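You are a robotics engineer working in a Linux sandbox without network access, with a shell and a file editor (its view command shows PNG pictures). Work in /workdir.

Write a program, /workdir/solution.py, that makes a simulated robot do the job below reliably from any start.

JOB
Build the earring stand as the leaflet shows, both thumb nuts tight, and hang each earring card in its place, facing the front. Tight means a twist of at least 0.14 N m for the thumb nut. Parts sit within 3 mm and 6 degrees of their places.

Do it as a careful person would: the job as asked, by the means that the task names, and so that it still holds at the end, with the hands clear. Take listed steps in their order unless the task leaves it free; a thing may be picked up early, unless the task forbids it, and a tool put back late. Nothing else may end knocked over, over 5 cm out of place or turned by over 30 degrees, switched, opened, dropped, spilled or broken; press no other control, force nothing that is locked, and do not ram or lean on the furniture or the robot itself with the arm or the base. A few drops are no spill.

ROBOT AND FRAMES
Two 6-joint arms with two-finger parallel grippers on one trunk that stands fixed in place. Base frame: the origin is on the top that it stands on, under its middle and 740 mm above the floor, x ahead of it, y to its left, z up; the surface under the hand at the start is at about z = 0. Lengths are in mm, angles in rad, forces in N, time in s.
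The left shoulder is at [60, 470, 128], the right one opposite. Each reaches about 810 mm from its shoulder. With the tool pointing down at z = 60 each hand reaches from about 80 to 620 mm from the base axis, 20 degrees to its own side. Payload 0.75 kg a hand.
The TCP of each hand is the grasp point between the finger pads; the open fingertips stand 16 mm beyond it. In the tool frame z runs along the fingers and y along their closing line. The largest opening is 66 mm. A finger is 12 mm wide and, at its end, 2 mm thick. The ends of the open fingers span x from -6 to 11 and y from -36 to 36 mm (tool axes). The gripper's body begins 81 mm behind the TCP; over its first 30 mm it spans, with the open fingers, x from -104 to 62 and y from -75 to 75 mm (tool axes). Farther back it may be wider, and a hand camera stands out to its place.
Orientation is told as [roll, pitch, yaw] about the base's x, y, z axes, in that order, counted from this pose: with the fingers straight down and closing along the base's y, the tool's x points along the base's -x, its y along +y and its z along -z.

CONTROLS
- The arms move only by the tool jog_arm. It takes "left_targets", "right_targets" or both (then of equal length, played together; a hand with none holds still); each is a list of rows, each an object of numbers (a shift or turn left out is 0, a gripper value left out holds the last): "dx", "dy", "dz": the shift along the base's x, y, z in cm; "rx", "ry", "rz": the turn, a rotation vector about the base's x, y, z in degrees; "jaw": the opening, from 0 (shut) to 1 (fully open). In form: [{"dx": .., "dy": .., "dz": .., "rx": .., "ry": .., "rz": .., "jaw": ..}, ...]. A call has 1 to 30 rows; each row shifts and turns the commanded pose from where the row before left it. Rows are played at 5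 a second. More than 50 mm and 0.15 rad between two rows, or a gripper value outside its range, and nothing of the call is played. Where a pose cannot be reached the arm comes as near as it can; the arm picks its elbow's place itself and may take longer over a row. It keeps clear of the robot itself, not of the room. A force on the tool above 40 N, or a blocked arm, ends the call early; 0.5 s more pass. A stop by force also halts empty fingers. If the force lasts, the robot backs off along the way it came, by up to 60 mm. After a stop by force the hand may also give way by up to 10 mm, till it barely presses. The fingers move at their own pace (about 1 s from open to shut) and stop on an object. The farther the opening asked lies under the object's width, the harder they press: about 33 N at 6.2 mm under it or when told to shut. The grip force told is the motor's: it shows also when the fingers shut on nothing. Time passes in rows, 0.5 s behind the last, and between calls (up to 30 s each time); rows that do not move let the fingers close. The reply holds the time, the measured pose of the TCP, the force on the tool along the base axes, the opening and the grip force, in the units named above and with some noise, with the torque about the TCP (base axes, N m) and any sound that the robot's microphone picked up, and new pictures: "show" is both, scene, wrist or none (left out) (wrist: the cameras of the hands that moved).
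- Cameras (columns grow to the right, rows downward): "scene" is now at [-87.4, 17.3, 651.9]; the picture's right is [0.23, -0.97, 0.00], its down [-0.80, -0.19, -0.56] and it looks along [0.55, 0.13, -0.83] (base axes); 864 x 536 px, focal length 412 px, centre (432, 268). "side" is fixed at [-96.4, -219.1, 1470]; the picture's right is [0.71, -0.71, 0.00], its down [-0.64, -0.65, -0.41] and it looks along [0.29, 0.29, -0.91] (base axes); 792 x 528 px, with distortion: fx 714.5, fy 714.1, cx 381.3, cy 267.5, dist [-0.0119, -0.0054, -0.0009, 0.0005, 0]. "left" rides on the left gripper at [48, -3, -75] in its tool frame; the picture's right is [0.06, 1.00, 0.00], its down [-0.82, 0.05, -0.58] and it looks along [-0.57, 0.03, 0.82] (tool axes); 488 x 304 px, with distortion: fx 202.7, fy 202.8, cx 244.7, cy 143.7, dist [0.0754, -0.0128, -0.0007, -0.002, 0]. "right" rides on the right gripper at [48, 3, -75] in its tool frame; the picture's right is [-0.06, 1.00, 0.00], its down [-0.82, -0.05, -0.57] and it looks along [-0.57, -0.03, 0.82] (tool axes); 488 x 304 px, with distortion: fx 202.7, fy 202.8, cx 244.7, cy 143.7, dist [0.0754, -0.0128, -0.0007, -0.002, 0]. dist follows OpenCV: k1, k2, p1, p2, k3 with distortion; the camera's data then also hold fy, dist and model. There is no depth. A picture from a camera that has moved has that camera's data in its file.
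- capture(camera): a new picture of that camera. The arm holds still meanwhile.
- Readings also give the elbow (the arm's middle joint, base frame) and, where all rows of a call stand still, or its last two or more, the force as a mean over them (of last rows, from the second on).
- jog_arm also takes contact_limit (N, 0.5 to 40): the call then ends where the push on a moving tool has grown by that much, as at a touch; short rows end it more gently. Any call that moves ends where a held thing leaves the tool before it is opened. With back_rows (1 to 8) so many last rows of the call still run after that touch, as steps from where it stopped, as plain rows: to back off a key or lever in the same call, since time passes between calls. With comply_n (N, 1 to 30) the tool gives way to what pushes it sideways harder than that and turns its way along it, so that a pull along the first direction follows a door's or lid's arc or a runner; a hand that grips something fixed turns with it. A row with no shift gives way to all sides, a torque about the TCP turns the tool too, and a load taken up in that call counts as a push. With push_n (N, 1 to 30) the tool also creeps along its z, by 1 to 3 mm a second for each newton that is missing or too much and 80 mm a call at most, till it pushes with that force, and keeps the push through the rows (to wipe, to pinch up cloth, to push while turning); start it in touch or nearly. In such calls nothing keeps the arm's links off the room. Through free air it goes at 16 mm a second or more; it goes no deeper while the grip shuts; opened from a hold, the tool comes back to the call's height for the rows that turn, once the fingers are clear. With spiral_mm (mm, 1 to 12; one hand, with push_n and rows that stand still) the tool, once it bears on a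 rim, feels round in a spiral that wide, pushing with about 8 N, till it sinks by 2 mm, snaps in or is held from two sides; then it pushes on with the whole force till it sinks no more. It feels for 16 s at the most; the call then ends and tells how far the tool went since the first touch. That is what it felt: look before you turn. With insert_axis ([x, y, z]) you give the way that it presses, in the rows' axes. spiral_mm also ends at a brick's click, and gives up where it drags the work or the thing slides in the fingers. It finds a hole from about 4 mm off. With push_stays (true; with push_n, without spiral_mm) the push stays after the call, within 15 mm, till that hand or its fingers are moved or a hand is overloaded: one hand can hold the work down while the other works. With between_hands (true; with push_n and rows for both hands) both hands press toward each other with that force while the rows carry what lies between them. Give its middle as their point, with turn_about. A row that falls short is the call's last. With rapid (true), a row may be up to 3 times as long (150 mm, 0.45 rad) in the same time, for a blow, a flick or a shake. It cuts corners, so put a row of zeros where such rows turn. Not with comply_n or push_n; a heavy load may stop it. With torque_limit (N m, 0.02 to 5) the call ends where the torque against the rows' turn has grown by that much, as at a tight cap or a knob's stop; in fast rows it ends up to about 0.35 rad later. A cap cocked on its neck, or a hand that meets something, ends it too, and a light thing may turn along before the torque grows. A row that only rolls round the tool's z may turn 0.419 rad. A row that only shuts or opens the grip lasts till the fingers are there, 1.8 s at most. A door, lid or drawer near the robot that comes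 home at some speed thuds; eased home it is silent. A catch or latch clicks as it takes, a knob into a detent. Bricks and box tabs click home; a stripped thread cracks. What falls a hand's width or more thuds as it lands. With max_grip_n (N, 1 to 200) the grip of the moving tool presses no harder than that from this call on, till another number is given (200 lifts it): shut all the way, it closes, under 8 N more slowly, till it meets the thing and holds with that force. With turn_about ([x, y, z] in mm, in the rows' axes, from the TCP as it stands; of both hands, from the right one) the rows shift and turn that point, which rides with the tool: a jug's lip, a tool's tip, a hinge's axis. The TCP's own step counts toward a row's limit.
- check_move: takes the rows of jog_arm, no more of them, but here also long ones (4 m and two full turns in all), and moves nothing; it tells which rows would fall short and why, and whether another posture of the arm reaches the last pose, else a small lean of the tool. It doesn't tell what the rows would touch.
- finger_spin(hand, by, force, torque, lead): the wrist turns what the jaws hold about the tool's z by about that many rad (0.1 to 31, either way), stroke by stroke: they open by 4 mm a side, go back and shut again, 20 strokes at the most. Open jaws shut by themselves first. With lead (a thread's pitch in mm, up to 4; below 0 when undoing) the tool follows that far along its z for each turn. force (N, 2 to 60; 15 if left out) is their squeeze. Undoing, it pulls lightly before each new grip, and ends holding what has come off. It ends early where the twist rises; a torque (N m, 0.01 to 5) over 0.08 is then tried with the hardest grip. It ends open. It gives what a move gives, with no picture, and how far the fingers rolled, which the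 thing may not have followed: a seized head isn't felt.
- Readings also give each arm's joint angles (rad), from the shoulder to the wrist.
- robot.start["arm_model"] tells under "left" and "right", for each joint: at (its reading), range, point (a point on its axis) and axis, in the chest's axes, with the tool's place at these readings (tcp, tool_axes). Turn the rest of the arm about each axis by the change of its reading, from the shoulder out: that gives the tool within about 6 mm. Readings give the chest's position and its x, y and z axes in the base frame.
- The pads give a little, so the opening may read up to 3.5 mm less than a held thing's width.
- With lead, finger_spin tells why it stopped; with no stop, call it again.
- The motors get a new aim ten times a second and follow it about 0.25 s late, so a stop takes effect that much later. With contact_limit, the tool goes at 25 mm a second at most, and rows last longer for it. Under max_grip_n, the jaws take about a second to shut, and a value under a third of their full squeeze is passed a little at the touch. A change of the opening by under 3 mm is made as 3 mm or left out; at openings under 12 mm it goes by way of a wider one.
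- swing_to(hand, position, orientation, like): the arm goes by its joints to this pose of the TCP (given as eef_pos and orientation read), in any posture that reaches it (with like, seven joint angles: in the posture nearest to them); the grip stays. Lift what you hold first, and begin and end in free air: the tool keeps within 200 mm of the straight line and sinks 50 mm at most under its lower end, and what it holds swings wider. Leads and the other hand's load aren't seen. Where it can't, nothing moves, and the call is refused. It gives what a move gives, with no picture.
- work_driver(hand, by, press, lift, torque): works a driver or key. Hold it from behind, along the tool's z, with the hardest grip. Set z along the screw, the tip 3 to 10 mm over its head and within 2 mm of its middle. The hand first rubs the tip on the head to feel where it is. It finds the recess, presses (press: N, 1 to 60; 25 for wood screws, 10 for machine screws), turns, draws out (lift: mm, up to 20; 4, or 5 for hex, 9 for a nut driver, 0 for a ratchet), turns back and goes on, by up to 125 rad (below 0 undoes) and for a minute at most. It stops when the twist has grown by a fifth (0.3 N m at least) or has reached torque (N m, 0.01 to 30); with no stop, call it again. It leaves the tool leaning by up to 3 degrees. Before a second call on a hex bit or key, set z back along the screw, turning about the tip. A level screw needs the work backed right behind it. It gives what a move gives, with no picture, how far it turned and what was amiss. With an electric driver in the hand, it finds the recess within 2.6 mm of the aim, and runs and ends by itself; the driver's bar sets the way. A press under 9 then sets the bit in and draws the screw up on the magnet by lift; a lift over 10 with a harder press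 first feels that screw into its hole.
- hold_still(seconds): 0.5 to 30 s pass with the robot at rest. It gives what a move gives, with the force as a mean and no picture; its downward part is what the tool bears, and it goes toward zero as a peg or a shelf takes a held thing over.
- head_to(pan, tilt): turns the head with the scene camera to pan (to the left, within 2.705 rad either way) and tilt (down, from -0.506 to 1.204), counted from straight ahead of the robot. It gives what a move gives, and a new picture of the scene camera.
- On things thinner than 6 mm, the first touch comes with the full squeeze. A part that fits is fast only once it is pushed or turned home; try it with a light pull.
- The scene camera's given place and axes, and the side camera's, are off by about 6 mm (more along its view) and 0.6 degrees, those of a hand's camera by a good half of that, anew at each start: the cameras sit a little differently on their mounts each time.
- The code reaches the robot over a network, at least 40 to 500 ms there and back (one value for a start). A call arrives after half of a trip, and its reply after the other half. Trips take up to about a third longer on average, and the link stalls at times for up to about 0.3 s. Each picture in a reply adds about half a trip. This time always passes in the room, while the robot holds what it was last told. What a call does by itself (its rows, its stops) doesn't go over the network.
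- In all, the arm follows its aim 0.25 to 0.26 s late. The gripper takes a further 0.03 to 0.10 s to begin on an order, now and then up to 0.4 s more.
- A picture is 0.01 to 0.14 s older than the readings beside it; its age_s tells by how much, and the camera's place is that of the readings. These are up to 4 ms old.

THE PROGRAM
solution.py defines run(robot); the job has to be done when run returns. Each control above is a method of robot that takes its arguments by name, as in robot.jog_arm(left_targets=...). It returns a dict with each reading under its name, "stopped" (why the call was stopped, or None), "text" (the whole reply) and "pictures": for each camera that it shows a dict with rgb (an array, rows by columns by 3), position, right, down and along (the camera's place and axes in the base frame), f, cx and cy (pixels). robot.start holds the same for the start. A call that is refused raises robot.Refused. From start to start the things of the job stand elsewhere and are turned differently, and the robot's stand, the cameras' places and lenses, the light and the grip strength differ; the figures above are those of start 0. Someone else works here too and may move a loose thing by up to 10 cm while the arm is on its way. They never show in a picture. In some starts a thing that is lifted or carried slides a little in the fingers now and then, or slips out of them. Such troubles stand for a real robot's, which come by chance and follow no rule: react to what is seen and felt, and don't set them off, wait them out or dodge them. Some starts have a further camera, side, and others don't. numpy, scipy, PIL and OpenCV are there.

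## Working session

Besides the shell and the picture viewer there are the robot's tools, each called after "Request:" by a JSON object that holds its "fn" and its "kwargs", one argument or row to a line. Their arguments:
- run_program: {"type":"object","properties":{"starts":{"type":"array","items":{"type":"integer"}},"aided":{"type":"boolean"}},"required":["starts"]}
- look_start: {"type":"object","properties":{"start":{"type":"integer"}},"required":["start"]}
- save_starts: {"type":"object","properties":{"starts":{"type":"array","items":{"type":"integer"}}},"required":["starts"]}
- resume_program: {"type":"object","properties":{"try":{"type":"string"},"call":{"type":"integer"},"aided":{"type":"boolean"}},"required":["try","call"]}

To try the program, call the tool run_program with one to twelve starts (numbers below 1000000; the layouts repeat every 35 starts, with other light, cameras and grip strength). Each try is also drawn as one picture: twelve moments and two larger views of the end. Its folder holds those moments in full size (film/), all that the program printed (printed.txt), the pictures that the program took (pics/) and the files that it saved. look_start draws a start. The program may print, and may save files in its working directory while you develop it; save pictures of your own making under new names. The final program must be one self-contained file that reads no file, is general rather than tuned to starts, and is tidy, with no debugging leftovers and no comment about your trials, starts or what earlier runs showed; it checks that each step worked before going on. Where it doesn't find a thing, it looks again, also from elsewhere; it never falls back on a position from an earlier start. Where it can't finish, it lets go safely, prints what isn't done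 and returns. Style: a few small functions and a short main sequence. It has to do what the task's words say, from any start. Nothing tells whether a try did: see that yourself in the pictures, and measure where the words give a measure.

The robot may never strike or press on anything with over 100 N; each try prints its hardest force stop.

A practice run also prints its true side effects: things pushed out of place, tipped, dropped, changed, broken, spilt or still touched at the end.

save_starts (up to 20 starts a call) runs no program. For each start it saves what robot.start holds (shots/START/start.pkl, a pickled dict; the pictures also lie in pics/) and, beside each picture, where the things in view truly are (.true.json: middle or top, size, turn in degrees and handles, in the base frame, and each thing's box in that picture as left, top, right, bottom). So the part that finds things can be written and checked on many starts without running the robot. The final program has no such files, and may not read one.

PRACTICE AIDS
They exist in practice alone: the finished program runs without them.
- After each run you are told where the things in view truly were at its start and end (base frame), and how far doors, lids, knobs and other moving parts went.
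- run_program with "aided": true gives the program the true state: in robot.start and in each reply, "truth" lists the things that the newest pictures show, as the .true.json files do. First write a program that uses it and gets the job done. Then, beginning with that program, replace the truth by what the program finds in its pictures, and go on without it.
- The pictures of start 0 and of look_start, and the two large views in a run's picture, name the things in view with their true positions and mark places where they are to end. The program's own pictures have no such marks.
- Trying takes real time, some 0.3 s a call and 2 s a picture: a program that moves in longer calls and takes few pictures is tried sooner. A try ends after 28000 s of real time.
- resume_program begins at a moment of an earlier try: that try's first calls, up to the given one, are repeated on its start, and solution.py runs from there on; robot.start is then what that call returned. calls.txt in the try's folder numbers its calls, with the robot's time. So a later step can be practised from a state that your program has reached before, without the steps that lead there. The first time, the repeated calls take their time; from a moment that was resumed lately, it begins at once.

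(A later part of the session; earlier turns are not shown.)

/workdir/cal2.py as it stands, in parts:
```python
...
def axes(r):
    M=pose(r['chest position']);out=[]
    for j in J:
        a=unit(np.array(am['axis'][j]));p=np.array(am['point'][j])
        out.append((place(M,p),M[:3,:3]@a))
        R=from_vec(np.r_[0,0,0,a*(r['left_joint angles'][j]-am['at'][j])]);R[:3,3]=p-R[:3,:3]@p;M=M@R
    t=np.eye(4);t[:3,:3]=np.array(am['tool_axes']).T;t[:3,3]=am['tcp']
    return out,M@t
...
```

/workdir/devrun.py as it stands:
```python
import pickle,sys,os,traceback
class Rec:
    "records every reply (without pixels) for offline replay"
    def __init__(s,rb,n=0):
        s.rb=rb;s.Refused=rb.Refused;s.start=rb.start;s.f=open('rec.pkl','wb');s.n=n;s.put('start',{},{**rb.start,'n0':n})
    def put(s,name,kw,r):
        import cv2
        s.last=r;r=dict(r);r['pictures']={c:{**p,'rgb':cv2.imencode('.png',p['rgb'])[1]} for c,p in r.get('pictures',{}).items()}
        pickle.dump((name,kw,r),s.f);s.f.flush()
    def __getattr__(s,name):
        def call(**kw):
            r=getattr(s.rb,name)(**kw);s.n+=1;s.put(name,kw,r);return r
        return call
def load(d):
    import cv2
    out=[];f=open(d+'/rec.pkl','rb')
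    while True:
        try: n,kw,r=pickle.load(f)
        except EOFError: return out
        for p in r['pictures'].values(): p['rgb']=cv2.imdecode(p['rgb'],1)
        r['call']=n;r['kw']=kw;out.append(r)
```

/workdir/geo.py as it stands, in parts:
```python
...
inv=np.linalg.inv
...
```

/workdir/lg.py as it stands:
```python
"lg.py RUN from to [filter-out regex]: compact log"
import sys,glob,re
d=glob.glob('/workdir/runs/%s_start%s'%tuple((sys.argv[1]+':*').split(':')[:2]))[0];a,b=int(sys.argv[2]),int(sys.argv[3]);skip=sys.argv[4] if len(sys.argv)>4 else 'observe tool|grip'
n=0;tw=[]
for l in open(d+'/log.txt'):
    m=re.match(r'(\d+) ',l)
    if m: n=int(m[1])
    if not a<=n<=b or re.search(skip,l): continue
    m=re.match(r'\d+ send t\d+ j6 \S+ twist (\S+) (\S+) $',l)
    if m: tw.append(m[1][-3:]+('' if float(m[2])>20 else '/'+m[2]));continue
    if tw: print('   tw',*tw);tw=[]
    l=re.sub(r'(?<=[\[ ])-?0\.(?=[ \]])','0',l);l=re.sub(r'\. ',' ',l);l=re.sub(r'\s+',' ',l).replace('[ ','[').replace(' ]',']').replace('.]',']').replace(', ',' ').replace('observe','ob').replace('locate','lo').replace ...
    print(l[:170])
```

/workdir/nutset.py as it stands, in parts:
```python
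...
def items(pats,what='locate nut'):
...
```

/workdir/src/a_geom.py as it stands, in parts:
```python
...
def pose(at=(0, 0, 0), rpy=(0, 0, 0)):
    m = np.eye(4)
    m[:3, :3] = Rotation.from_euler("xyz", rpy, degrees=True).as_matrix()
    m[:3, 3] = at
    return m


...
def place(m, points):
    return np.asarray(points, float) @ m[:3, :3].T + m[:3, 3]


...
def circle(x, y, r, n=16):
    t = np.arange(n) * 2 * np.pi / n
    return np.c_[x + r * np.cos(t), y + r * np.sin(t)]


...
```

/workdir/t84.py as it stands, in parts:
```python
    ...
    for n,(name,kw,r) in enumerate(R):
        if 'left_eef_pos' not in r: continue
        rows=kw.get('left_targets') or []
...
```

```bash
cd /workdir
grep -n "STEP" runs/053_start88/log.txt | tr '\n' ' '; python3 lg.py 053:88 150 260 "observe" | cut -c1-150 | head -120
```

```text
18:12 STEP 0 fit_side 36:27 STEP 1 fit_side 54:42 STEP 4 fit_bar 77:62 STEP 5 fit_bar 101:83 STEP 6 fit_bar 125:104 STEP 7 fit_bar 150:126 STEP 8 fetch_tray 162:137 STEP 9 fit_card 180:151 STEP 10 fit_card 200:167 STEP 11 fit_card 223:186 STEP 12 straighten_row 242:204 STEP 13 check_row 150 t278 r5 [469 245 174] err [0.5 0.4 -1.5] [-0.1 0.2 0.1] F [-0.2 1.0 -1.6] w 12.9 
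151 card black stand True [0.2 -1.9 1.3 6.9 0 0] 
151 STEP 10 fit_card 
152 t284 r17 [145 -59 86] err [0.7 0.8 0.6] [0.1 0 0] F [0.0 4.5 -1.3] w 26.0 
153 card cream tray True [-0.5 -7 0.4 9 0 -0.1] 
154 t286 r2 [137 -57 71] err [-0.6 0.6 -4.1] [0.3 0.2 -0.1] F [0.8 -5.3 0.9] w 26.0 
155 t287 r1 [138 -56 73] err [0.3 1.3 -2.1] [0.4 -0.2 -0.1] F [0.3 -0.5 -1.7] w 26.0 
156 t288 r1 [138 -58 74] err [0.1 -0.4 -0.7] [0 -0.1 -0.1] F [0.1 -0.6 -1.3] w 26.0 
157 t289 r2 [137 -57 66] err [-0.6 0.5 0.9] [0.1 -0.1 0.1] F [0.7 -1.1 1.0] w 26.0 
158 grip (0 200) 7.1 33.1 
159 t294 r10 [139 -57 76] err [1.3 0.1 -3] [0.4 0 0.4] F [0.3 0.5 -0.9] w 7.0 
160 t295 r3 [138 -57 82] err [0.7 0.3 -3] [0.6 0.1 0] F [1.1 0.4 -1.7] w 7.0 
161 t299 r17 [457 194 175] err [-0.2 -0.2 2.2] [-0.2 -0.2 0.2] F [2.4 -1.6 0.4] w 7.0 
162 card cream tool True [1 -0.1 0.2 1 -2 0] 
163 t301 r3 [470 190 164] err [-0.2 -0.8 0.5] [-0.1 0.1 0.1] F [-3.9 1.4 -0.9] w 7.0 
164 t303 r7 [474 190 152] err [0.4 -0.6 2] [-0.1 -0.2 -0.1] F [0.0 -0.5 5.3] w 7.0 
165 grip (13,) 12.9 0.1 
166 t306 r5 [471 191 171] err [-0.3 0.5 -2.4] [0.2 0.3 0.1] F [-0.7 -0.1 -1.7] w 12.9 
167 card cream stand True [1.6 0 0.7 7.6 0 -0.3] 
167 STEP 11 fit_card 
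168 t313 r18 [201 -110 83] err [-0.1 1.8 -2.9] [0.5 -0.1 0.1] F [-0.4 0.8 0.1] w 26.0 
169 card black tray True [-1.1 -0.2 0.2 0.1 0 -0.1] 
170 t315 r2 [199 -110 76] err [-0.4 -1.4 2.4] [-0.5 -0.2 -0.1] F [-0.3 4.5 -0.1] w 26.0 
171 t316 r1 [199 -107 72] err [-0.9 1 -2.4] [0.4 0 -0.1] F [0.1 0.2 0.7] w 26.0 
172 t317 r1 [199 -107 73] err [-0.2 0.9 -0.9] [0.3 0.2 0] F [-1.0 4.8 -1.3] w 26.0 
173 t318 r2 [200 -108 62] err [0.5 0 -2.1] [0.4 0 0.1] F [2.0 -4.8 0.5] w 26.0 
174 t319 r1 [200 -108 59] err [0.4 0.1 -4.9] [0.4 0.2 0.1] F [1.7 -5.7 0.1] w 26.0 
175 t320 r1 [201 -108 60] err [1.2 0.3 -4.1] [0 -0.2 0.1] F [1.1 -6.0 -0.1] w 26.0 
176 t321 r1 [200 -108 64] err [0.3 -0.1 -0.4] [-0.1 -0.1 0] F [0.5 0.7 1.0] w 26.0 
177 grip (0 200) 7.0 32.6 
178 t325 r11 [198 -110 80] err [-0.9 -0.7 0.6] [0 0.2 0] F [-1.5 4.5 -0.3] w 7.0 
179 t327 r4 [197 -107 81] err [-1.4 0.6 -4.3] [0.4 0.2 0] F [1.7 -6.2 0.9] w 7.0 
180 t331 r17 [460 142 170] err [1.4 1 -2.4] [0 0.1 0.3] F [3.5 -2.6 0.0] w 7.0 
181 card black tool True [1 -0.1 0.3 -0.4 1.3 -0.1] 
182 t333 r2 [471 143 167] err [0.4 0.5 1.5] [-0.2 -0.4 -0.2] F [-3.3 1.1 -0.3] w 7.0 
183 t335 r7 [474 141 152] err [0.3 -0.8 0.2] [-0.1 0.2 -0.2] F [1.3 -1.4 3.1] w 7.0 
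184 grip (13,) 12.9 0.1 
185 t338 r5 [471 144 173] err [0.5 -0.3 -0.5] [0.1 0 0] F [-0.2 -1.3 -1.7] w 12.9 
186 card black stand True [0.9 -1.6 0.5 8.1 0 -0.1] 
186 STEP 12 straighten_row 
187 t342 r8 [461 243 180] err [1.2 1.1 2.7] [0 0 0.2] F [0.5 -0.1 0.3] w 0.0 
189 t344 r4 [461 242 153] err [-0.1 -0.5 1.1] [0.1 0 -0.1] F [0.5 -0.5 0.9] w 0.0 
190 t346 r6 [470 242 153] err [-1.1 -0.6 1.4] [-0.3 0.1 -0.1] F [-3.5 1.9 -0.7] w 0.0 
191 t348 r7 [458 243 176] err [0.3 0.5 -0.9] [-0.1 0.4 -0.1] F [0.0 -0.9 -0.5] w 0.0 
192 t350 r5 [460 191 179] err [-0.5 0.8 2.8] [-0.4 -0.2 -0.1] F [2.6 -1.8 1.5] w 0.0 
194 t352 r4 [462 190 152] err [0.2 0.3 -0.1] [0 -0.1 0.1] F [0.5 0.4 1.3] w 0.0 
195 t354 r6 [471 188 153] err [-1.1 -1.3 0.7] [-0.3 0 -0.1] F [-3.5 3.0 -0.9] w 0.0 
196 t356 r7 [460 190 175] err [1 0.2 -1.8] [0.1 0.3 0] F [1.3 -0.8 -1.2] w 0.0 
197 t358 r6 [459 138 177] err [-1.8 0 0.5] [0 0.1 -0.1] F [2.4 -2.5 0.6] w 0.0 
199 t360 r4 [461 136 152] err [-1.2 -0.9 1.2] [-0.1 0.2 -0.3] F [1.3 -0.8 0.0] w 0.0 
200 t361 r1 [461 136 152] err [-1.3 -1.1 0.4] [-0.1 0.2 -0.3] F [0.5 -1.6 0.4] w 0.0 
201 t362 r1 [461 138 145] err [-1 1 -5.8] [0.3 0.1 0.3] F [-0.9 1.4 -0.8] w 0.0 
202 t363 r1 [462 137 153] err [0.4 0.1 1.4] [0 0 0.1] F [-2.5 3.8 -1.5] w 0.0 
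203 t365 r6 [471 136 152] err [-1.2 -1.6 1] [0 0.1 0.1] F [-4.0 2.6 -0.2] w 0.0 
204 t367 r7 [460 137 174] err [1 0 -1.9] [0.1 0.3 0.1] F [-3.6 2.1 -1.3] w 0.0 
204 STEP 13 check_row 
205 t372 r19 [435 197 207] err [-0.1 -0.2 1.7] [0 0 0.1] F [1.8 -1.7 0.9] w 65.6 
206 card black stand True [0.8 0.1 0 -3.6 0.3 0.2] 
206 card cream stand True [1.4 -0.4 -0.3 -5.2 0 0.1] 
206 card black stand True [-0.5 0.7 0.7 -6.2 -0.4 0.2] 
207 t376 r2 [451 197 188] err [-0.7 -0.9 0.9] [0 -0.1 0] F [-0.2 -1.6 1.9] w 65.6 
208 card cream stand True [-0.1 0.2 0 0 -0.2 0] 
209 t382 r19 [473 189 174] err [-0.3 0.4 0.9] [-0.1 -0.1 -0.3] F [2.6 -1.3 0.5] w 15.1 
210 card cream stand True [-0.8 -0.2 0.1 -0.2 0 0.1] 
211 t385 r2 [474 189 162] err [-0.5 -0.1 0.9] [-0.1 0 -0.1] F [-3.2 2.5 -1.4] w 15.1 
212 t386 r2 [474 190 151] err [-0.6 0.2 -0.6] [-0.1 0 0] F [0.8 -0.4 0.9] w 15.1 
213 grip (0 200) 7.1 33.0 
214 t390 r11 [474 190 165] err [0.2 -0.1 -1.1] [0.1 0.2 0.1] F [-0.2 -1.4 -0.7] w 7.1 
215 t391 r3 [473 190 172] err [-0.7 0.3 -0.4] [0.1 0.3 -0.3] F [-2.2 1.0 -2.4] w 7.1 
216 t394 r11 [459 190 172] err [0.4 -1.9 -1.2] [-0.1 0 0] F [2.5 -1.2 0.7] w 7.1 
217 card cream tool True [0.6 -0.1 1.3 -1.1 -1.2 0] 
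218 t396 r2 [471 191 163] err [0.3 -0.4 0.3] [-0.1 0 0.1] F [-2.8 3.2 -2.0] w 7.1 
219 t398 r6 [474 190 150] err [-0.1 -1.3 1.5] [-0.1 -0.1 0] F [-0.6 -0.1 3.6] w 7.1 
220 grip (13,) 13.1 0.2 
221 t401 r6 [470 190 172] err [0.9 0.4 -0.4] [0.1 0 0.2] F [-0.9 -0.4 -0.8] w 13.1 
222 card cream stand True [1.9 -2.1 0.7 7 -0.1 0.1] 
223 t405 r7 [471 189 171] err [-0.5 -0.5 -1.7] [-0.1 0 0.2] F [0.6 -0.2 0.4] w 16.2 
224 card cream stand True [-0.1 -0.4 0.1 0.4 0 0] 
225 t407 r2 [471 189 161] err [-1.5 -0.9 -0.6] [-0.2 0.3 -0.2] F [-2.2 1.4 -0.8] w 16.2 
226 t408 r1 [473 189 162] err [0.3 -0.8 0.5] [0 0.3 -0.2] F [-2.6 0.1 -0.1] w 16.2 
227 t410 r2 [472 189 152] err [0.1 -0.3 0.5] [0 0.2 -0.2] F [2.4 -2.4 0.4] w 16.2 
228 grip (0 200) 7.0 33.0 
229 t414 r11 [473 192 166] err [0.6 0.7 -0.2] [-0.1 -0.1 0.2] F [0.6 0.6 -0.6] w 7.0 
230 t415 r3 [472 192 173] err [-0.4 1.1 0] [0.1 0.2 -0.1] F [-1.4 0.8 -2.2] w 7.0 
231 t418 r11 [459 192 170] err [0.8 0.3 -2.8] [-0.1 0 0.1] F [2.9 -1.6 0.4] w 7.0 
232 card cream tool True [0.3 0 0.9 -0.4 -1.4 0.1] 
233 t420 r2 [470 190 163] err [-0.3 0.1 -0.2] [-0.2 0.2 0] F [-3.6 2.6 -0.5] w 7.0 
234 t422 r7 [474 188 151] err [0.6 -1.7 1.8] [-0.3 -0.2 -0.1] F [0.1 -1.6 7.1] w 7.0 
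235 grip (13,) 12.9 0.1 
236 t425 r5 [470 189 169] err [0.1 0.8 -2] [0.1 0.1 0.2] F [0.1 0.7 -1.2] w 12.9 
237 card cream stand True [2.6 -1.4 0.8 7.4 -0.1 0.1] 
238 t429 r7 [473 189 168] err [0.5 0.5 -4.3] [0 0.2 0.2] F [0.6 -0.4 1.0] w 16.0 
239 card cream stand True [-0.1 -0.4 0.1 1.6 -0.1 0.1] 
240 t432 r3 [473 189 163] err [0.2 0.2 1.4] [0.1 0 0] F [-2.9 2.4 -0.8] w 16.0 
241 t433 r2 [474 188 152] err [0.8 -0.4 0.8] [-0.1 -0.2 0] F [-0.1 -0.5 0.5] w 16.0 
242 grip (0 200) 7.0 33.1 
243 t437 r10 [473 189 166] err [-0.4 0.5 -1.5] [0.2 0.3 0.4] F [-0.5 -0.8 -2.0] w 7.0 
244 t438 r3 [472 189 172] err [-1.1 0 -1.9] [0.1 0.4 -0.1] F [-0.7 -0.2 -2.3] w 7.0 
245 t441 r11 [458 192 172] err [0 0.5 -0.6] [0.2 0.2 0] F [2.9 -1.8 0.1] w 7.0 
246 card cream tool True [-0.4 0 -0.3 -0.4 -0.6 0.1] 
247 t443 r2 [469 188 163] err [-1.2 -1.2 -0.3] [0.1 0 -0.1] F [-1.9 1.5 -0.9] w 7.0 
248 t444 r1 [470 188 164] err [-0.1 -1.7 0.4] [-0.2 -0.1 0.1] F [-3.0 2.1 -1.6] w 7.0 
249 t445 r1 [470 188 164] err [-0.6 -1.2 0.4] [0.1 0 0] F [2.0 -1.8 0.5] w 7.0 
250 t447 r7 [473 189 152] err [-1.1 -0.9 2] [0 -0.3 0] F [-1.5 -0.2 4.1] w 7.0 
251 grip (13,) 12.9 0.0 
252 t450 r6 [469 189 173] err [0.2 0.5 -1.7] [0.1 0 0.1] F [0.7 1.0 -0.6] w 12.9 
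253 card cream stand True [1.6 -2.3 1 7.7 -0.1 0] 
254 t455 r7 [460 240 177] err [-0.6 -0.4 0.7] [0.1 0.2 0.2] F [2.5 -1.6 0.9] w 0.0 
256 t457 r4 [462 242 153] err [0.5 -0.4 1.1] [0.1 0 0.2] F [-0.6 -1.3 0.6] w 0.0 
257 t459 r6 [471 241 152] err [-1.9 -1.1 0.7] [0.2 0 0] F [-2.9 1.2 -0.3] w 0.0 
258 t461 r7 [459 241 175] err [0.2 -1 -1.3] [-0.1 0 0] F [-1.1 -0.3 -1.8] w 0.0 
259 t463 r5 [460 190 184] err [-0.5 0.1 7.7] [-0.5 -0.5 0] F [0.5 -1.6 1.1] w 0.0 
```

```bash
cd /workdir; python3 lg.py 053:88 260 345 "observe" | cut -c1-130 | grep -vE "grip \(13" | head -90; cat tilth.py | head -20
```

```text
261 t465 r5 [462 190 151] err [0.4 1.2 0.2] [-0.1 -0.3 0.2] F [0.3 0.1 0.8] w 0.0 
262 t467 r6 [472 187 151] err [-1.8 -1.6 0.7] [0.1 -0.1 -0.1] F [-4.1 1.2 -0.2] w 0.0 
263 t469 r7 [460 189 173] err [0.9 0.6 -1.9] [0.1 0.2 0.1] F [-0.3 0.4 -1.1] w 0.0 
264 t471 r6 [461 135 178] err [0 -1 2.6] [0 -0.3 0] F [2.6 -0.8 0.9] w 0.0 
266 t473 r4 [462 137 147] err [-0.6 0 -3.6] [0.3 0 -0.2] F [3.0 -2.8 0.8] w 0.0 
267 t474 r1 [462 137 152] err [-0.2 0.1 1.6] [0 0 0.1] F [-0.4 0.0 -1.0] w 0.0 
268 t476 r6 [472 136 151] err [-1.9 -1.4 0.9] [-0.3 0.1 -0.2] F [-4.2 3.0 0.4] w 0.0 
269 t478 r7 [460 138 173] err [0.6 0.8 -2.7] [0.3 0.2 -0.1] F [-1.8 2.0 -0.3] w 0.0 
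270 t483 r19 [435 197 204] err [-1 -0.8 -0.2] [-0.2 0.1 0] F [1.8 -1.4 1.1] w 66.0 
271 card black stand True [-0.2 -0.6 -0.4 2.1 0.1 0.1] 
271 card cream stand True [1.3 0.2 0.5 -4.4 -0.1 0.2] 
271 card black stand True [0.1 0.2 -0.5 -0.6 -0.2 0.1] 
272 t488 r2 [451 198 189] err [-0.8 0.5 1.1] [-0.2 0 0.1] F [0.8 0.5 0.5] w 66.0 
273 card cream stand True [0 0.5 -0.2 -3.4 0.1 -0.1] 
274 t494 r19 [473 189 173] err [0.5 0 -1.1] [0.1 -0.1 0.1] F [1.9 -1.9 0.7] w 14.6 
275 card cream stand True [-0.8 0.8 0.3 4.3 0 0.1] 
276 t497 r2 [474 188 161] err [-0.5 -1.2 -0.5] [-0.1 0.1 0] F [1.4 -0.1 -0.2] w 14.6 
277 t498 r2 [473 189 152] err [-0.7 -0.6 0] [-0.1 0.1 0] F [0.7 -1.4 0.8] w 14.6 
278 grip (0 200) 7.0 33.3 
279 t502 r11 [472 189 166] err [-0.8 0.4 -1.8] [0 0.3 0.2] F [-1.3 -0.3 -2.1] w 7.0 
280 t504 r3 [473 189 172] err [-0.9 0.5 -1.5] [0.1 0.4 0.1] F [-0.2 -0.7 -1.1] w 7.0 
281 t507 r11 [458 192 170] err [0.1 0.2 -2.3] [0.2 0.2 0.1] F [2.8 -1.2 0.8] w 7.0 
282 card cream tool True [-0.6 0 -0.3 -0.1 -0.7 0.2] 
283 t509 r2 [469 189 163] err [-0.9 -0.3 -1.6] [0.1 0.2 0] F [-3.4 2.3 -1.2] w 7.0 
284 t510 r1 [471 189 164] err [1 -0.8 -0.5] [-0.1 -0.4 0] F [0.3 -1.0 -0.7] w 7.0 
285 t511 r1 [470 190 165] err [0.2 0.1 0.6] [0 0 -0.1] F [0.2 -0.4 -1.1] w 7.0 
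286 t513 r7 [474 189 152] err [0.3 -0.6 1.9] [-0.2 -0.2 -0.2] F [-0.5 -0.2 3.7] w 7.0 
288 t516 r5 [471 190 170] err [0.8 0.8 -2.8] [0.1 0.2 0.1] F [1.0 0.0 -2.0] w 12.9 
289 card cream stand True [1.3 -0.9 0.8 6.8 -0.2 -0.1] 
290 t520 r7 [459 241 173] err [-0.6 0.4 -1.9] [-0.1 0.3 0.1] F [0.5 0.0 0.5] w 0.0 
292 t522 r4 [460 242 150] err [-0.2 0.4 0.2] [0.1 0.1 0] F [0.0 0.3 1.3] w 0.0 
293 t524 r7 [472 240 151] err [-1.4 -1.8 1.2] [0.2 0 -0.2] F [-4.6 2.4 0.6] w 0.0 
294 t526 r7 [458 242 174] err [-0.1 0.6 -1.1] [0.1 0.2 -0.1] F [0.4 0.4 -1.1] w 0.0 
295 t528 r5 [461 190 180] err [0.7 0.2 5.4] [-0.4 -0.5 0] F [0.9 -0.7 1.5] w 0.0 
297 t530 r4 [462 188 151] err [1.1 -1.1 0.1] [0.1 0.1 -0.1] F [1.6 -0.8 0.8] w 0.0 
298 t531 r1 [461 189 149] err [0.2 -0.8 -2.4] [0 0.1 -0.2] F [2.6 -3.1 0.1] w 0.0 
299 t532 r1 [461 189 151] err [0.1 -0.3 0.3] [0.1 0.1 -0.1] F [0.0 -0.4 -1.3] w 0.0 
300 t534 r7 [473 188 152] err [-1.2 -1.3 0.6] [0.1 -0.1 -0.4] F [-3.4 2.0 -0.4] w 0.0 
301 t536 r7 [459 191 173] err [0.7 1.2 -2.8] [0.4 0.1 -0.1] F [-0.7 -0.5 -1.1] w 0.0 
302 t538 r6 [460 136 174] err [-0.6 -1 -1.4] [0 0.1 -0.7] F [2.6 -3.3 0.8] w 0.0 
304 t540 r4 [462 136 151] err [-0.3 -1.1 0.7] [-0.1 0 -0.5] F [2.3 -3.2 0.7] w 0.0 
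305 t542 r7 [472 136 151] err [-2.9 -1.9 0.6] [0 0 -0.4] F [-3.5 3.0 -0.7] w 0.0 
306 t545 r7 [460 137 171] err [0.6 -0.1 -5] [0.5 0.2 0] F [-2.3 2.5 -0.6] w 0.0 
307 t549 r19 [435 198 207] err [-0.1 -0.1 1.8] [-0.1 0.2 0.2] F [1.0 -1.6 1.1] w 65.6 
308 card black stand True [0.1 0.6 0.7 -2.5 0.1 0] 
308 card cream stand True [0.9 -0.8 1 -4.5 0.1 0.2] 
308 card black stand True [-0.1 0.2 0.1 -0.1 -0.1 0] 
309 t554 r2 [450 197 188] err [-1.4 -0.6 1] [-0.3 -0.1 0.2] F [-0.6 0.5 0.4] w 65.6 
310 card cream stand True [0 0.3 -0.3 -3.5 0.1 0.1] 
311 t561 r19 [472 189 173] err [-1 -0.1 -0.7] [0.2 0.1 0.2] F [2.6 -2.0 1.1] w 15.1 
312 card cream stand True [-0.8 1.2 0.2 2.6 0 0] 
313 t563 r2 [474 190 161] err [-0.5 -0.4 -1.5] [0 0.2 0] F [3.0 -1.9 1.1] w 15.1 
314 t564 r2 [474 191 152] err [-0.6 0.4 0] [0 0.2 0.1] F [-0.2 0.1 1.0] w 15.1 
315 grip (0 200) 7.0 32.4 
316 t568 r10 [473 191 166] err [-0.5 0.1 -2] [0.1 0.3 0.2] F [-1.4 -1.2 -1.6] w 7.0 
317 t570 r3 [473 191 173] err [-0.5 0.3 -0.8] [0.1 0.3 0.2] F [-0.4 -1.4 0.1] w 7.0 
318 t573 r11 [458 191 173] err [0.5 -0.9 -0.1] [-0.1 0.1 -0.4] F [2.9 -2.6 0.8] w 7.0 
319 card cream tool True [0.5 -0.1 0.3 -0.2 0 0] 
320 t574 r2 [471 191 165] err [0.6 -0.2 0.9] [-0.3 0.1 -0.2] F [-3.1 1.5 0.3] w 7.0 
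321 t577 r7 [474 191 152] err [0.5 -0.6 1.6] [-0.1 -0.1 -0.1] F [0.6 0.1 3.3] w 7.0 
323 t580 r6 [470 192 173] err [0.2 0.7 -1.1] [0.1 0.2 0.1] F [-0.5 -0.3 -1.1] w 12.9 
324 card cream stand True [2.1 -0.6 0.5 7 -0.1 -0.1] 
325 t584 r7 [473 190 169] err [0.6 1 -3.5] [0.1 -0.1 0.2] F [0.3 -0.5 0.5] w 16.0 
326 card cream stand True [0.1 0 0.1 2.5 0 -0.1] 
327 t586 r2 [474 190 161] err [-0.1 0.3 0.1] [-0.2 0.1 0] F [-2.6 1.7 -0.7] w 16.0 
328 t588 r2 [474 190 151] err [-0.1 -0.1 0.3] [-0.2 0.1 0.1] F [0.3 -0.3 1.7] w 16.0 
329 grip (0 200) 7.0 32.6 
330 t592 r11 [472 189 167] err [-1.3 -1.1 0.5] [0.1 0.4 0.1] F [-0.9 0.3 -1.2] w 7.0 
331 t593 r3 [472 189 174] err [-1.4 -1.4 0.8] [0.1 0.2 -0.3] F [-1.2 0.8 -2.0] w 7.0 
332 t596 r11 [457 191 172] err [-0.8 -1.3 -0.5] [0.2 0.2 0.1] F [3.4 -2.1 0.6] w 7.0 
333 card cream tool True [-1.2 -0.2 -1.5 0 0.5 -0.1] 
334 t598 r2 [469 190 167] err [-1 0.4 0.5] [0 -0.1 0.1] F [-3.2 1.9 -1.3] w 7.0 
335 t600 r7 [474 189 155] err [0 -1 2.6] [-0.1 0.1 0.1] F [0.2 -0.3 5.1] w 7.0 
337 t603 r6 [471 189 176] err [-0.4 0.2 -1.3] [0 0.1 0.1] F [-1.0 -0.4 -1.3] w 12.9 
338 card cream stand True [2.2 -0.9 0.9 7.1 -0.2 0.1] 
339 t607 r7 [472 189 173] err [-0.4 -0.2 -0.5] [-0.2 0.1 0.2] F [0.0 0.5 0.4] w 16.0 
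340 card cream stand True [0 -0.5 0.2 3.5 0 0.1] 
341 t610 r2 [473 189 161] err [-0.7 0.2 -0.6] [-0.2 -0.2 0.1] F [-2.1 1.7 -1.1] w 16.0 
342 t611 r2 [474 189 153] err [0.1 -0.2 1.3] [-0.2 0 0.1] F [1.3 -0.9 1.5] w 16.0 
343 grip (0 200) 7.0 32.7 
344 t615 r10 [473 189 168] err [-0.4 0.2 -0.6] [0.2 0.3 0.3] F [-1.2 -0.1 -2.6] w 7.0 
345 t616 r3 [474 188 176] err [0.1 -0.7 2.1] [0.1 0.2 -0.2] F [-2.2 1.2 -2.3] w 7.0 
from dev import *
from devrun import load
for d in sys.argv[1:]:
    d=glob.glob('runs/%03d_start%s'%(int(d.split(':')[0]),d.split(':')[1]))[0]
    L=load(d);old=None
    for n,r in enumerate(L):
        if r.get('truth'):
            s=sorted((t['name'][:4]+str(round(t['centre'][2]/7)*7),t['tilt']) for t in r['truth'] if t['centre'][2]>55 and t['name'] in('card rail','stall sign','earring card'))
            s=[x for x in s if x[1]>1]
            if s!=old: print(n,s);old=s
```

```bash
cd /workdir; cat > tr.py <<'X'
"tr.py RUN:START from to : true poses of raised parts in the stand frame, when they change"
from dev import *
from devrun import load
d=sys.argv[1];d=glob.glob('runs/%03d_start%s'%(int(d.split(':')[0]),d.split(':')[1]))[0];L=load(d);old={};S=None
for n,r in enumerate(L):
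    T=r.get('truth') or []
    for t in T:
        if t['name']=='earring stand base': S=inv(pose(t['centre'][:2]+[0],(0,0,t['yaw'])));yaw=t['yaw']
    if not int(sys.argv[2])<=n<=int(sys.argv[3]) or not T: continue
    out=[]
    for t in T:
        p=place(S,t['centre'])
        if t['name'] in('card rail','stall sign','earring card') and (abs(p[:2]).max()<120 or t['name']!='earring card'):
            v=np.r_[p,(t['yaw']-yaw+90)%180-90,t['tilt']];k=t['name'][-4:]
            if not any(kk==k and (abs(v-w)<(1.1,1.6,1.1,1.5,9)).all() for (kk,_),w in old.items()):
                for key in [key for key,w in old.items() if key[0]==k and norm(w[:3]-p)<12]: del old[key]
                old[k,len(old)+n*100]=v;out.append('%s(%.1f %.0f %.0f y%.0f t%.0f)'%(k,*v))
    if out: print(n,*out)
X
python3 tr.py 053:88 137 420
```

```text
137 rail(0.0 -24 74 y1 t0) rail(0.0 14 102 y0 t0) rail(0.0 52 130 y0 t0) sign(-2.0 78 171 y0 t0)
145 card(-54.0 37 137 y1 t6)
147 card(-53.0 50 131 y0 t7)
148 card(-52.0 52 117 y0 t7)
161 card(-1.0 38 140 y0 t10)
163 card(1.0 50 130 y0 t8)
164 card(1.0 54 117 y0 t8)
165 card(2.0 52 117 y0 t1)
180 card(51.0 39 136 y0 t7)
182 card(51.0 51 133 y0 t8)
183 card(53.0 54 117 y0 t7) card(2.0 54 117 y0 t7)
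184 card(52.0 54 117 y0 t7)
190 card(2.0 52 117 y0 t1)
195 card(52.0 52 117 y0 t5)
214 rail(0.0 -22 75 y0 t1) rail(0.0 16 103 y0 t1) rail(0.0 54 131 y0 t6) sign(-1.0 80 171 y0 t1) card(-53.0 55 118 y0 t6) card(52.0 54 117 y0 t6) card(2.0 53 132 y-3 t6)
215 rail(0.0 -23 75 y0 t0) card(-53.0 54 117 y0 t6) card(1.0 52 139 y0 t6)
216 sign(-1.0 78 171 y0 t0) card(-53.0 52 117 y0 t8) card(2.0 38 138 y0 t7)
217 card(-53.0 52 117 y0 t8)
218 card(1.0 50 130 y0 t8)
219 card(2.0 54 117 y0 t8)
220 card(2.0 52 117 y0 t8)
228 rail(-2.0 52 130 y0 t8) sign(-3.0 78 171 y0 t0)
229 rail(0.0 54 131 y0 t7) sign(-1.0 80 171 y-1 t1) card(-53.0 54 118 y0 t7) card(0.0 53 133 y-2 t7)
230 card(-53.0 52 117 y0 t7) card(-1.0 52 139 y0 t7)
231 sign(-1.0 78 171 y0 t0) card(-53.0 52 117 y0 t7) card(0.0 39 136 y0 t7)
232 card(-53.0 52 117 y0 t7)
233 card(1.0 50 129 y0 t7)
234 card(3.0 54 117 y0 t8)
243 card(1.0 52 131 y-2 t7)
244 card(2.0 52 137 y0 t7)
247 card(2.0 49 128 y0 t7)
257 card(52.0 51 117 y0 t5) card(2.0 51 117 y0 t4)
258 rail(0.0 52 130 y0 t0) card(52.0 53 117 y0 t4)
262 rail(1.0 54 130 y0 t10) sign(0.0 80 171 y0 t1)
263 rail(0.0 52 130 y0 t0) sign(-1.0 78 171 y0 t0)
268 rail(0.0 53 130 y1 t9) card(53.0 51 117 y1 t9)
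269 rail(0.0 52 130 y0 t0) card(52.0 52 117 y0 t0)
278 card(2.0 54 117 y0 t9)
279 rail(0.0 54 131 y0 t8) sign(-1.0 81 171 y0 t1) card(-53.0 54 118 y0 t8) card(52.0 54 117 y0 t8) card(2.0 53 131 y-2 t9)
280 card(-53.0 54 118 y0 t9) card(52.0 55 118 y0 t9) card(1.0 53 138 y0 t9)
281 rail(0.0 14 102 y0 t0) rail(-1.0 52 130 y0 t7) sign(-1.0 78 171 y0 t0) card(-53.0 52 117 y0 t7) card(52.0 52 117 y0 t7)
282 rail(0.0 14 102 y0 t0)
283 card(1.0 49 128 y0 t8)
284 card(2.0 51 129 y0 t8)
293 rail(1.0 54 131 y-1 t9) sign(0.0 80 171 y-1 t1) card(3.0 52 118 y-1 t5)
294 rail(0.0 52 130 y0 t0) sign(-1.0 78 171 y0 t0)
300 rail(1.0 16 103 y1 t1) rail(1.0 55 131 y1 t10) sign(0.0 81 171 y1 t1) card(3.0 52 118 y1 t10)
301 rail(0.0 15 102 y0 t0) rail(0.0 52 130 y0 t0) sign(-1.0 79 171 y0 t0) card(2.0 52 117 y0 t0)
302 rail(0.0 15 102 y0 t0)
305 rail(0.0 53 130 y1 t9) card(2.0 51 117 y1 t9)
306 rail(0.0 52 130 y0 t0)
315 card(53.0 54 117 y0 t7) card(2.0 54 117 y1 t9)
316 rail(-1.0 55 131 y0 t8) sign(-1.0 81 171 y0 t1) card(-53.0 55 118 y0 t8) card(52.0 56 118 y0 t8) card(2.0 54 131 y-2 t9)
317 rail(0.0 16 104 y0 t1) card(2.0 54 138 y1 t8)
318 rail(0.0 15 102 y0 t0) rail(0.0 52 130 y0 t5) sign(-1.0 78 171 y0 t0) card(-53.0 52 117 y0 t5) card(52.0 52 117 y0 t6) card(2.0 39 138 y0 t8)
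319 rail(0.0 15 102 y0 t0) card(-53.0 52 117 y0 t5)
320 card(1.0 51 130 y0 t8)
330 rail(0.0 54 130 y0 t7) sign(-1.0 80 171 y0 t1) card(2.0 52 134 y-3 t7)
331 card(3.0 52 140 y0 t7)
332 sign(-1.0 78 171 y0 t0) card(1.0 37 134 y0 t8)
334 card(1.0 50 129 y0 t8)
344 sign(-2.0 81 171 y0 t1) card(-53.0 54 118 y0 t7) card(52.0 54 117 y0 t7) card(2.0 53 133 y-2 t7)
345 rail(0.0 17 103 y0 t1) card(-52.0 55 118 y0 t7) card(2.0 54 141 y0 t7)
346 rail(0.0 15 102 y0 t0) rail(0.0 58 134 y-3 t5) sign(-1.0 79 171 y0 t0) card(-53.0 60 124 y-3 t6) card(52.0 55 119 y-3 t6) card(1.0 37 136 y0 t7)
347 rail(0.0 15 102 y0 t0) card(-53.0 60 124 y-3 t6)
348 card(0.0 50 131 y0 t7)
349 card(2.0 56 128 y0 t10)
350 card(-1.0 41 136 y0 t9)
352 card(0.0 51 131 y1 t9)
353 sign(1.0 79 171 y0 t0) card(-51.0 61 123 y-3 t6) card(54.0 56 118 y-3 t6) card(2.0 56 128 y1 t10)
354 rail(0.0 56 134 y-2 t6) sign(-1.0 79 171 y0 t0) card(-53.0 57 124 y-2 t6) card(52.0 54 119 y-2 t6) card(-1.0 40 137 y1 t9)
355 card(-53.0 57 124 y-2 t6) card(52.0 54 119 y-2 t6)
356 card(0.0 51 133 y1 t9)
357 card(-51.0 56 123 y-1 t7) card(54.0 54 118 y-1 t7) card(1.0 56 121 y1 t8)
358 card(-52.0 56 124 y-1 t7) card(53.0 54 119 y-1 t7)
366 card(0.0 55 137 y-2 t7)
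367 card(-52.0 58 124 y-2 t7) card(0.0 54 143 y1 t7)
368 rail(0.0 58 134 y-3 t5) card(-52.0 60 124 y-3 t6) card(53.0 55 119 y-3 t6) card(-1.0 38 139 y0 t7)
369 card(-52.0 60 124 y-3 t6) card(53.0 55 119 y-3 t6)
370 card(1.0 50 132 y0 t7)
371 card(0.0 50 130 y0 t7)
372 rail(2.0 16 102 y0 t0) rail(2.0 59 134 y-3 t9) sign(2.0 79 171 y0 t0) card(-49.0 60 123 y-3 t5) card(55.0 54 118 y-3 t5) card(4.0 55 127 y0 t9)
373 rail(0.0 15 102 y0 t0) rail(0.0 58 134 y-3 t3) sign(-1.0 79 171 y0 t0) card(-52.0 61 124 y-3 t5) card(53.0 55 119 y-3 t5) card(-1.0 39 137 y0 t8)
374 rail(0.0 15 102 y0 t0) card(-52.0 61 124 y-3 t5)
375 card(0.0 49 130 y1 t8)
377 rail(2.0 -22 76 y0 t1) rail(2.0 17 103 y1 t1) rail(3.0 60 134 y-3 t10) sign(3.0 81 171 y1 t1) card(-49.0 61 124 y-3 t6) card(56.0 55 119 y-3 t6) card(6.0 57 128 y0 t9)
378 rail(0.0 -23 74 y0 t0) rail(0.0 15 102 y0 t0) rail(0.0 58 134 y-3 t3) sign(-1.0 79 171 y0 t0) card(-52.0 61 124 y-3 t5) card(53.0 55 119 y-3 t5)
379 rail(0.0 -23 74 y0 t0) card(-52.0 61 124 y-3 t5)
380 card(1.0 50 131 y1 t8)
381 rail(2.0 -21 77 y0 t1) rail(2.0 17 104 y0 t1) rail(4.0 61 134 y-3 t9) sign(3.0 82 171 y0 t1) card(-48.0 62 124 y-3 t5) card(56.0 56 119 y-3 t5) card(5.0 57 128 y0 t9)
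382 rail(0.0 -23 74 y0 t0) rail(0.0 15 102 y0 t0) rail(0.0 58 134 y-3 t4) sign(-1.0 79 171 y0 t0) card(-52.0 61 124 y-3 t6) card(53.0 55 119 y-3 t6) card(1.0 40 136 y0 t8)
383 rail(0.0 -23 74 y0 t0) card(-52.0 61 124 y-3 t6)
384 card(1.0 50 130 y0 t8)
385 rail(2.0 -22 75 y0 t0) rail(3.0 16 102 y0 t0) rail(5.0 59 134 y-3 t10) sign(5.0 80 171 y0 t0) card(-47.0 60 123 y-3 t6) card(58.0 54 118 y-3 t6) card(6.0 55 127 y0 t8)
386 rail(0.0 -24 74 y0 t0) rail(0.0 14 102 y0 t0) rail(0.0 57 134 y-3 t3) sign(-1.0 78 171 y0 t0) card(-52.0 60 124 y-3 t5) card(53.0 54 119 y-3 t5) card(0.0 39 136 y0 t8)
387 rail(0.0 -24 74 y0 t0) card(-52.0 60 124 y-3 t5) card(53.0 54 119 y-3 t5) card(-2.0 36 160 y0 t7)
392 card(-1.0 49 130 y1 t8)
393 card(1.0 50 130 y0 t7)
394 rail(2.0 15 103 y0 t1) rail(3.0 59 134 y-4 t10) sign(3.0 80 171 y0 t1) card(-48.0 60 124 y-4 t6) card(56.0 53 119 y-4 t6) card(5.0 55 127 y0 t9)
395 rail(0.0 14 102 y0 t0) rail(0.0 57 134 y-3 t3) sign(-1.0 78 171 y0 t0) card(-52.0 60 124 y-3 t5) card(53.0 54 119 y-3 t5) card(0.0 39 136 y0 t8)
396 rail(0.0 14 102 y0 t0) card(-52.0 60 124 y-3 t5) card(53.0 54 119 y-3 t5)
397 card(0.0 51 130 y0 t7)
399 rail(2.0 -23 75 y0 t0) rail(3.0 15 103 y0 t0) rail(4.0 59 134 y-3 t10) sign(4.0 79 171 y0 t0) card(-48.0 59 123 y-3 t6) card(57.0 53 118 y-3 t6) card(6.0 55 128 y0 t9)
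400 rail(0.0 -23 74 y0 t0) rail(0.0 14 102 y0 t0) rail(0.0 57 134 y-3 t3) sign(-1.0 78 171 y0 t0) card(-52.0 60 124 y-3 t5) card(53.0 54 119 y-3 t5)
401 rail(0.0 -23 74 y0 t0) card(-52.0 60 124 y-3 t5)
402 card(1.0 48 131 y1 t8)
403 card(1.0 50 130 y1 t7)
404 card(3.0 56 128 y0 t8)
405 card(-52.0 58 124 y-2 t6) card(1.0 38 136 y1 t8)
407 card(0.0 51 129 y1 t7)
410 rail(2.0 -23 74 y0 t0) rail(3.0 15 102 y0 t0) rail(4.0 58 134 y-3 t9) sign(4.0 80 171 y0 t5) card(-47.0 58 123 y-3 t6) card(57.0 53 118 y-3 t6) card(6.0 54 128 y0 t9)
411 rail(0.0 -23 74 y0 t0) rail(0.0 14 102 y0 t0) rail(0.0 57 134 y-3 t3) sign(-1.0 80 171 y0 t7) card(-52.0 60 124 y-3 t5) card(53.0 54 119 y-3 t5)
412 rail(0.0 -23 74 y0 t0) card(-52.0 60 124 y-3 t5) card(1.0 34 160 y1 t8)
413 card(-52.0 60 124 y-3 t5)
```

```bash
cd /workdir; python3 tr.py 053:41 160 545 | cut -c1-200; python3 lg.py 053:90 150 166 | cut -c1-130;  python3 lg.py 053:90 240 250 | cut -c1-130
```

```text
160 rail(0.3 -24 74 y0 t0) rail(-0.1 13 102 y0 t0) rail(0.6 52 130 y0 t0) sign(0.4 77 171 y0 t0) card(-51.5 52 117 y0 t4)
172 card(-50.3 -18 34 y68 t90)
375 rail(0.3 -25 86 y1 t3)
376 rail(0.2 -26 95 y1 t0)
377 rail(-53.2 142 126 y-12 t0)
378 rail(-69.7 135 64 y-9 t1) rail(-4.7 15 102 y0 t0) rail(-5.1 53 130 y0 t2) sign(-69.8 68 210 y20 t82) card(-55.1 53 117 y-1 t5)
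379 rail(-69.7 135 64 y-9 t1) rail(4.3 15 102 y0 t0) rail(5.9 53 130 y0 t7) sign(-45.7 -41 88 y28 t113)
380 rail(-107.5 142 58 y-9 t0) rail(0.3 15 102 y0 t0) rail(0.9 52 130 y0 t7) sign(-41.1 -61 28 y37 t117) card(-59.1 52 117 y0 t7) card(-52.3 -15 34 y77 t90)
381 rail(-107.5 142 58 y-9 t0) card(-59.1 52 117 y0 t7)
382 rail(-108.5 142 51 y-9 t1)
383 rail(-105.6 140 40 y-9 t1)
384 rail(-106.5 146 32 y-10 t1)
416 sign(-40.1 -63 31 y40 t94) card(-52.3 -14 34 y85 t90)
418 sign(-39.1 -63 27 y37 t115) card(-52.3 -15 51 y-74 t89)
419 card(-54.3 -15 97 y-64 t89)
434 rail(-105.5 145 55 y-9 t0)
435 rail(-39.3 -17 118 y0 t1)
436 rail(-40.3 -16 105 y1 t1)
438 rail(1.7 -19 99 y0 t1)
440 rail(-0.3 -19 91 y1 t1)
442 rail(0.7 -19 82 y0 t1)
443 rail(0.6 -24 74 y0 t1) sign(-39.1 -65 23 y41 t101)
444 rail(0.6 -24 76 y0 t1)
445 rail(0.6 -24 74 y0 t0)
534 card(-0.4 37 138 y0 t6)
536 card(-1.1 50 130 y0 t8)
537 card(0.9 50 132 y0 t8)
538 card(0.9 53 119 y0 t8)
539 card(0.9 53 117 y0 t7)
150 ob stand 0.58 [0 0.5 0.6] [-0.1 0.1 0.2] 
150 card black stand True [-1.2 -1.5 0.1 7.7 -0.1 -0.3] 
150 STEP 10 fit_card 
152 t311 r32 [336 -33 83] err [0.1 -0.8 -4.7] [0.2 0.2 -0.3] F [0.7 -0.7 1.1] w 26.2 
153 ob tray 0.75 [-0.9 -1 -0.4] [-0.2 0 -0.1] 
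153 card cream tray True [0.4 -6.8 0.3 8.7 0.1 0] 
154 t314 r4 [328 -32 72] err [-0.4 0.4 -4.6] [0.3 0.1 -0.1] F [2.1 -3.8 -0.7] w 26.2 
155 t315 r1 [328 -33 77] err [-0.4 0.2 -0.1] [0.3 0 -0.1] F [-0.2 0.3 -0.9] w 26.2 
156 t316 r2 [327 -32 63] err [-1.4 0.4 -3.8] [0.3 0.1 0.2] F [3.4 -4.6 0.1] w 26.2 
157 t317 r1 [328 -33 67] err [-0.9 -0.3 0.5] [0 0.1 0.1] F [-0.2 1.1 -0.9] w 26.2 
159 Trouble: the cream is not between the fingers 
160 t322 r4 [331 -33 99] err [0.4 0 2.7] [0 -0.2 -0.1] F [-2.3 4.4 -1.1] w 26.0 
163 t328 r20 [298 297 302] err [-0.4 1.2 1.1] [-0.1 0.2 0.1] F [1.5 -2.0 0.5] w 26.0 
164 t332 r15 [205 639 269] err [0.2 -0.2 -1.8] [0 0.1 0] F [0.0 -1.1 -0.8] w 26.0 
166 t341 r18 [317 187 166] err [1.3 -0.4 -0.3] [-0.1 -0.1 -0.1] F [-1.2 1.5 -0.3] w 65.9 
240 t481 r7 [334 -85 74] err [-0.2 0 -1.4] [0.1 0 0.1] F [1.5 -4.1 -0.3] w 25.5 
241 t482 r1 [334 -86 78] err [0.6 -1.1 2.7] [-0.3 -0.1 0] F [0.9 -3.2 -0.2] w 25.5 
242 t484 r5 [333 -84 66] err [-0.7 0.8 0.2] [0.1 0.1 -0.1] F [1.4 -3.4 -0.1] w 25.5 
243 t486 r1 [335 -85 69] err [0.6 0.6 2.9] [-0.2 -0.2 0] F [-1.8 4.2 0.2] w 25.5 
244 t487 r1 [334 -86 68] err [0.2 -0.8 2] [-0.2 -0.2 0.2] F [0.3 1.8 1.1] w 25.5 
245 t488 r1 [333 -85 59] err [-1 0.6 -6.3] [0.8 0.3 0.1] F [0.4 -1.7 1.0] w 25.5 
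246 t489 r1 [332 -85 60] err [-1.6 0.6 -6] [0.4 0.5 0] F [1.1 -3.4 -0.2] w 25.5 
248 Trouble: the teal is not between the fingers 
249 t493 r4 [331 -82 100] err [0.1 -0.9 14.6] [-1 -0.6 -0.1] F [-2.4 2.9 0.5] w 25.5 
```

```bash
cd /workdir; python3 lg.py 053:84 379 650 "observe|ob " | grep -E "PLAN|MOVE|HOLD|NEAR|Trouble|reach|grip" | cut -c1-190 | tail -22; ls t7*.py t6*.py t5*.py | tr '\n' ' '; grep -l "search_" *.py; cat pv.py
```

```text
539 PLAN for black at [82 -190 2] z [0.7 0.7 0.2] y [0.1 0.1 -1] 
539 PLAN [] None ('pick' 36) 3s 
541 grip (24,) 23.8 0.0 
552 grip (40,) 39.9 0.0 
554 HOLD 36 [0 -2 -3] 4 26.221106799148505 (np.float64(0.0) -75) 
555 Trouble: a move was cut short: out of reach 
557 grip (39.9,) 39.9 0.1 
586 NEAR black 4 [1.41 1.09 1.24 1.19 1.4 1.4 1.25 1.26 1.25 1.07 1.07 1.07 1.2 1.19] [180 393 2] tilt 80 TRUE (array([2. -1. -1]) 80) 
586 PLAN for black at [82 -190 2] z [0.7 0.7 0.2] y [0.1 0.1 -1] 
586 PLAN [] None ('pick' 36) 1s 
588 grip (24,) 23.8 0.1 
599 grip (40,) 39.9 0.0 
601 HOLD 36 [0 -2 -3] 5 26.272667854500067 (np.float64(0.0) -75) 
602 Trouble: a move was cut short: out of reach 
604 grip (39.9,) 39.9 0.0 
633 NEAR black 4 [1.4 1.08 1.24 1.19 1.42 1.41 1.24 1.24 1.02 1.08 1.01 1.2 1.19 1.19] [180 392 2] tilt 79 TRUE (array([2. -2. -1]) 80) 
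633 PLAN for black at [82 -190 2] z [0.7 0.7 0.2] y [0.1 0.1 -1] 
633 PLAN [] None ('pick' 36) 1s 
635 grip (24,) 23.8 0.1 
646 grip (40,) 39.9 0.0 
648 HOLD 36 [0 -2 -3] 4 25.763627600470468 (np.float64(0.0) -75) 
649 Trouble: a move was cut short: out of reach 
t5.py t50.py t51.py t52.py t6.py t60.py t61.py t62.py t63.py t7.py t70.py t71.py t72.py t73.py t74.py t75.py devcell.py
"pv.py RUN:START pics... [c= s= crop=] : raw pictures -> v/a.png"
import sys,glob,cv2,numpy as np
d=glob.glob('/workdir/runs/%s_start%s'%tuple((sys.argv[1]+':*').split(':')[:2]))[0];args=[a for a in sys.argv[2:] if '=' not in a];opt=dict(a.split('=') for a in sys.argv[2:] if '=' in a)
s=float(opt.get('s',1.3));c=int(opt.get('c',3));crop=eval(opt.get('crop','None'));ims=[]
for a in args:
    f=glob.glob(d+'/pics/%03d_*.png'%int(a))[0];im=cv2.imread(f)
    if 'scene' not in f: im=im[::-1,::-1]
    if crop: im=im[crop[1]:crop[3],crop[0]:crop[2]]
    im=cv2.resize(np.clip(im*float(opt.get('g',1.3)),0,255).astype(np.uint8),None,fx=s,fy=s,interpolation=cv2.INTER_CUBIC);cv2.putText(im,a,(3,20),0,.7,(0,0,255),2);ims.append(im)
h=max(i.shape[0] for i in ims);w=max(i.shape[1] for i in ims);ims=[np.pad(i,((0,h-i.shape[0]),(0,w-i.shape[1]),(0,0))) for i in ims];ims+=[0*ims[0]]*(-len(ims)%c)
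cv2.imwrite('/workdir/v/a.png',np.vstack([np.hstack(ims[k:k+c]) for k in range(0,len(ims),c)]))
```

```bash
cd /workdir; cat > /tmp/q.py <<'X'
import sys;sys.path.insert(0,'/workdir')
from dev import *
from devrun import load
import __main__
for n in ('Cell','Arm','World','Part','Shape'): setattr(__main__,n,globals()[n])
L=load('runs/053_start84')
for n in (554,555): print(n,L[n].get('left_eef_pos'),L[n].get('left_joint angles'),L[n].get('left_elbow'),L[n]['text'][:700].replace('\n',' | '))
X
python3 /tmp/q.py; cat > sv.py <<'X'
"sv.py RUN:START N [far|near] : pictures of a search dump, with the truth's and the found middle marked"
from dev import *
d=sys.argv[1];d=glob.glob('runs/%03d_start%s'%(int(d.split(':')[0]),d.split(':')[1]))[0]
D=pickle.load(open(d+'/search_%s.pkl'%sys.argv[2],'rb'));ims=[]
for png,valid,f,c,m in D[sys.argv[3] if len(sys.argv)>3 else 'far'][-6:]:
    im=cv2.imdecode(png,1)[:,:,::-1].copy();im=cv2.resize(np.clip(im*1.3,0,255).astype(np.uint8),None,fx=1.3,fy=1.3,interpolation=cv2.INTER_CUBIC)
    for t in D['truth']:
        p=place(inv(m),t['centre'])
        if p[2]>10 and t['tilt']>20: cv2.circle(im,tuple(((p[:2]/p[2]*f+c)*1.3).astype(int).tolist()),38,(0,0,255),1)
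    ims.append(im[::-1,::-1])
ims+=[0*ims[0]]*(-len(ims)%3);cv2.imwrite('v/a.png',np.vstack([np.hstack(ims[k:k+3]) for k in range(0,len(ims),3)]))
X
python3 sv.py 053:41 207
```

```text
554 [298.5, 305.2, 301.1] [0.588, -0.194, 0.0, 1.539, 0.026, 1.812, 0.576] [61.1, 469.8, 434.0] time: 1977.9 | left_eef_pos: [298.5, 305.2, 301.1] | left_orientation: [-0.012, 0.026, -0.015] | left_force: [-1.3, -0.9, -0.2] | left_torque: [0.02, 0.01, 0.02] | left_grip_width: 66.0 | left_finger_force: 0.1 | left_joint angles: [0.588, -0.194, 0.0, 1.539, 0.026, 1.812, 0.576] | left_elbow: [61.1, 469.8, 434.0] | right_eef_pos: [328.5, -448.8, 230.3] | right_orientation: [-0.002, 0.031, 0.014] | right_force: [-0.5, 0.0, -0.9] | right_torque: [-0.01, -0.06, 0.01] | right_grip_width: 39.9 | right_finger_force: 0.1 | right_joint angles: [0.079, -0.276, 0.0, 1.857, 0.002, 1.593, 0.065] | right_elbow: [36.0, -472.0, 433.0] | chest position: [-0.0, 0.1, 128.0] | chest axes: [[1.0, 0.0, 0.0], [0.0, 1.0, 0.0], [0.0, 0.0, 1.0]] | head
555 [172.0, 368.2, 98.5] [0.799, -0.616, 0.0, 2.559, -0.051, 1.216, -1.232] [-26.9, 560.1, 407.1] time: 1982.5 | left_eef_pos: [172.0, 368.2, 98.5] | left_orientation: [-0.002, 0.051, -2.049] | left_force: [0.0, -0.8, -0.5] | left_torque: [-0.02, 0.05, 0.03] | left_grip_width: 47.9 | left_finger_force: 0.2 | left_joint angles: [0.799, -0.616, 0.0, 2.559, -0.051, 1.216, -1.232] | left_elbow: [-26.9, 560.1, 407.1] | left hand out of reach, approached as far as the arm can: row 18 (row 18: the arm would meet the robot's body; short by 10.0 mm and 0.07 rad) | right_eef_pos: [329.0, -449.0, 231.9] | right_orientation: [-0.002, 0.028, 0.005] | right_force: [-0.1, 0.1, -0.8] | right_torque: [0.02, -0.04, 0.03] | right_grip_width: 39.9 | right_finger_force: 0.0 | right_joint angles: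 [0.077, -0.278, 0.0, 1.852, 0.002, 1.595, 0.
```

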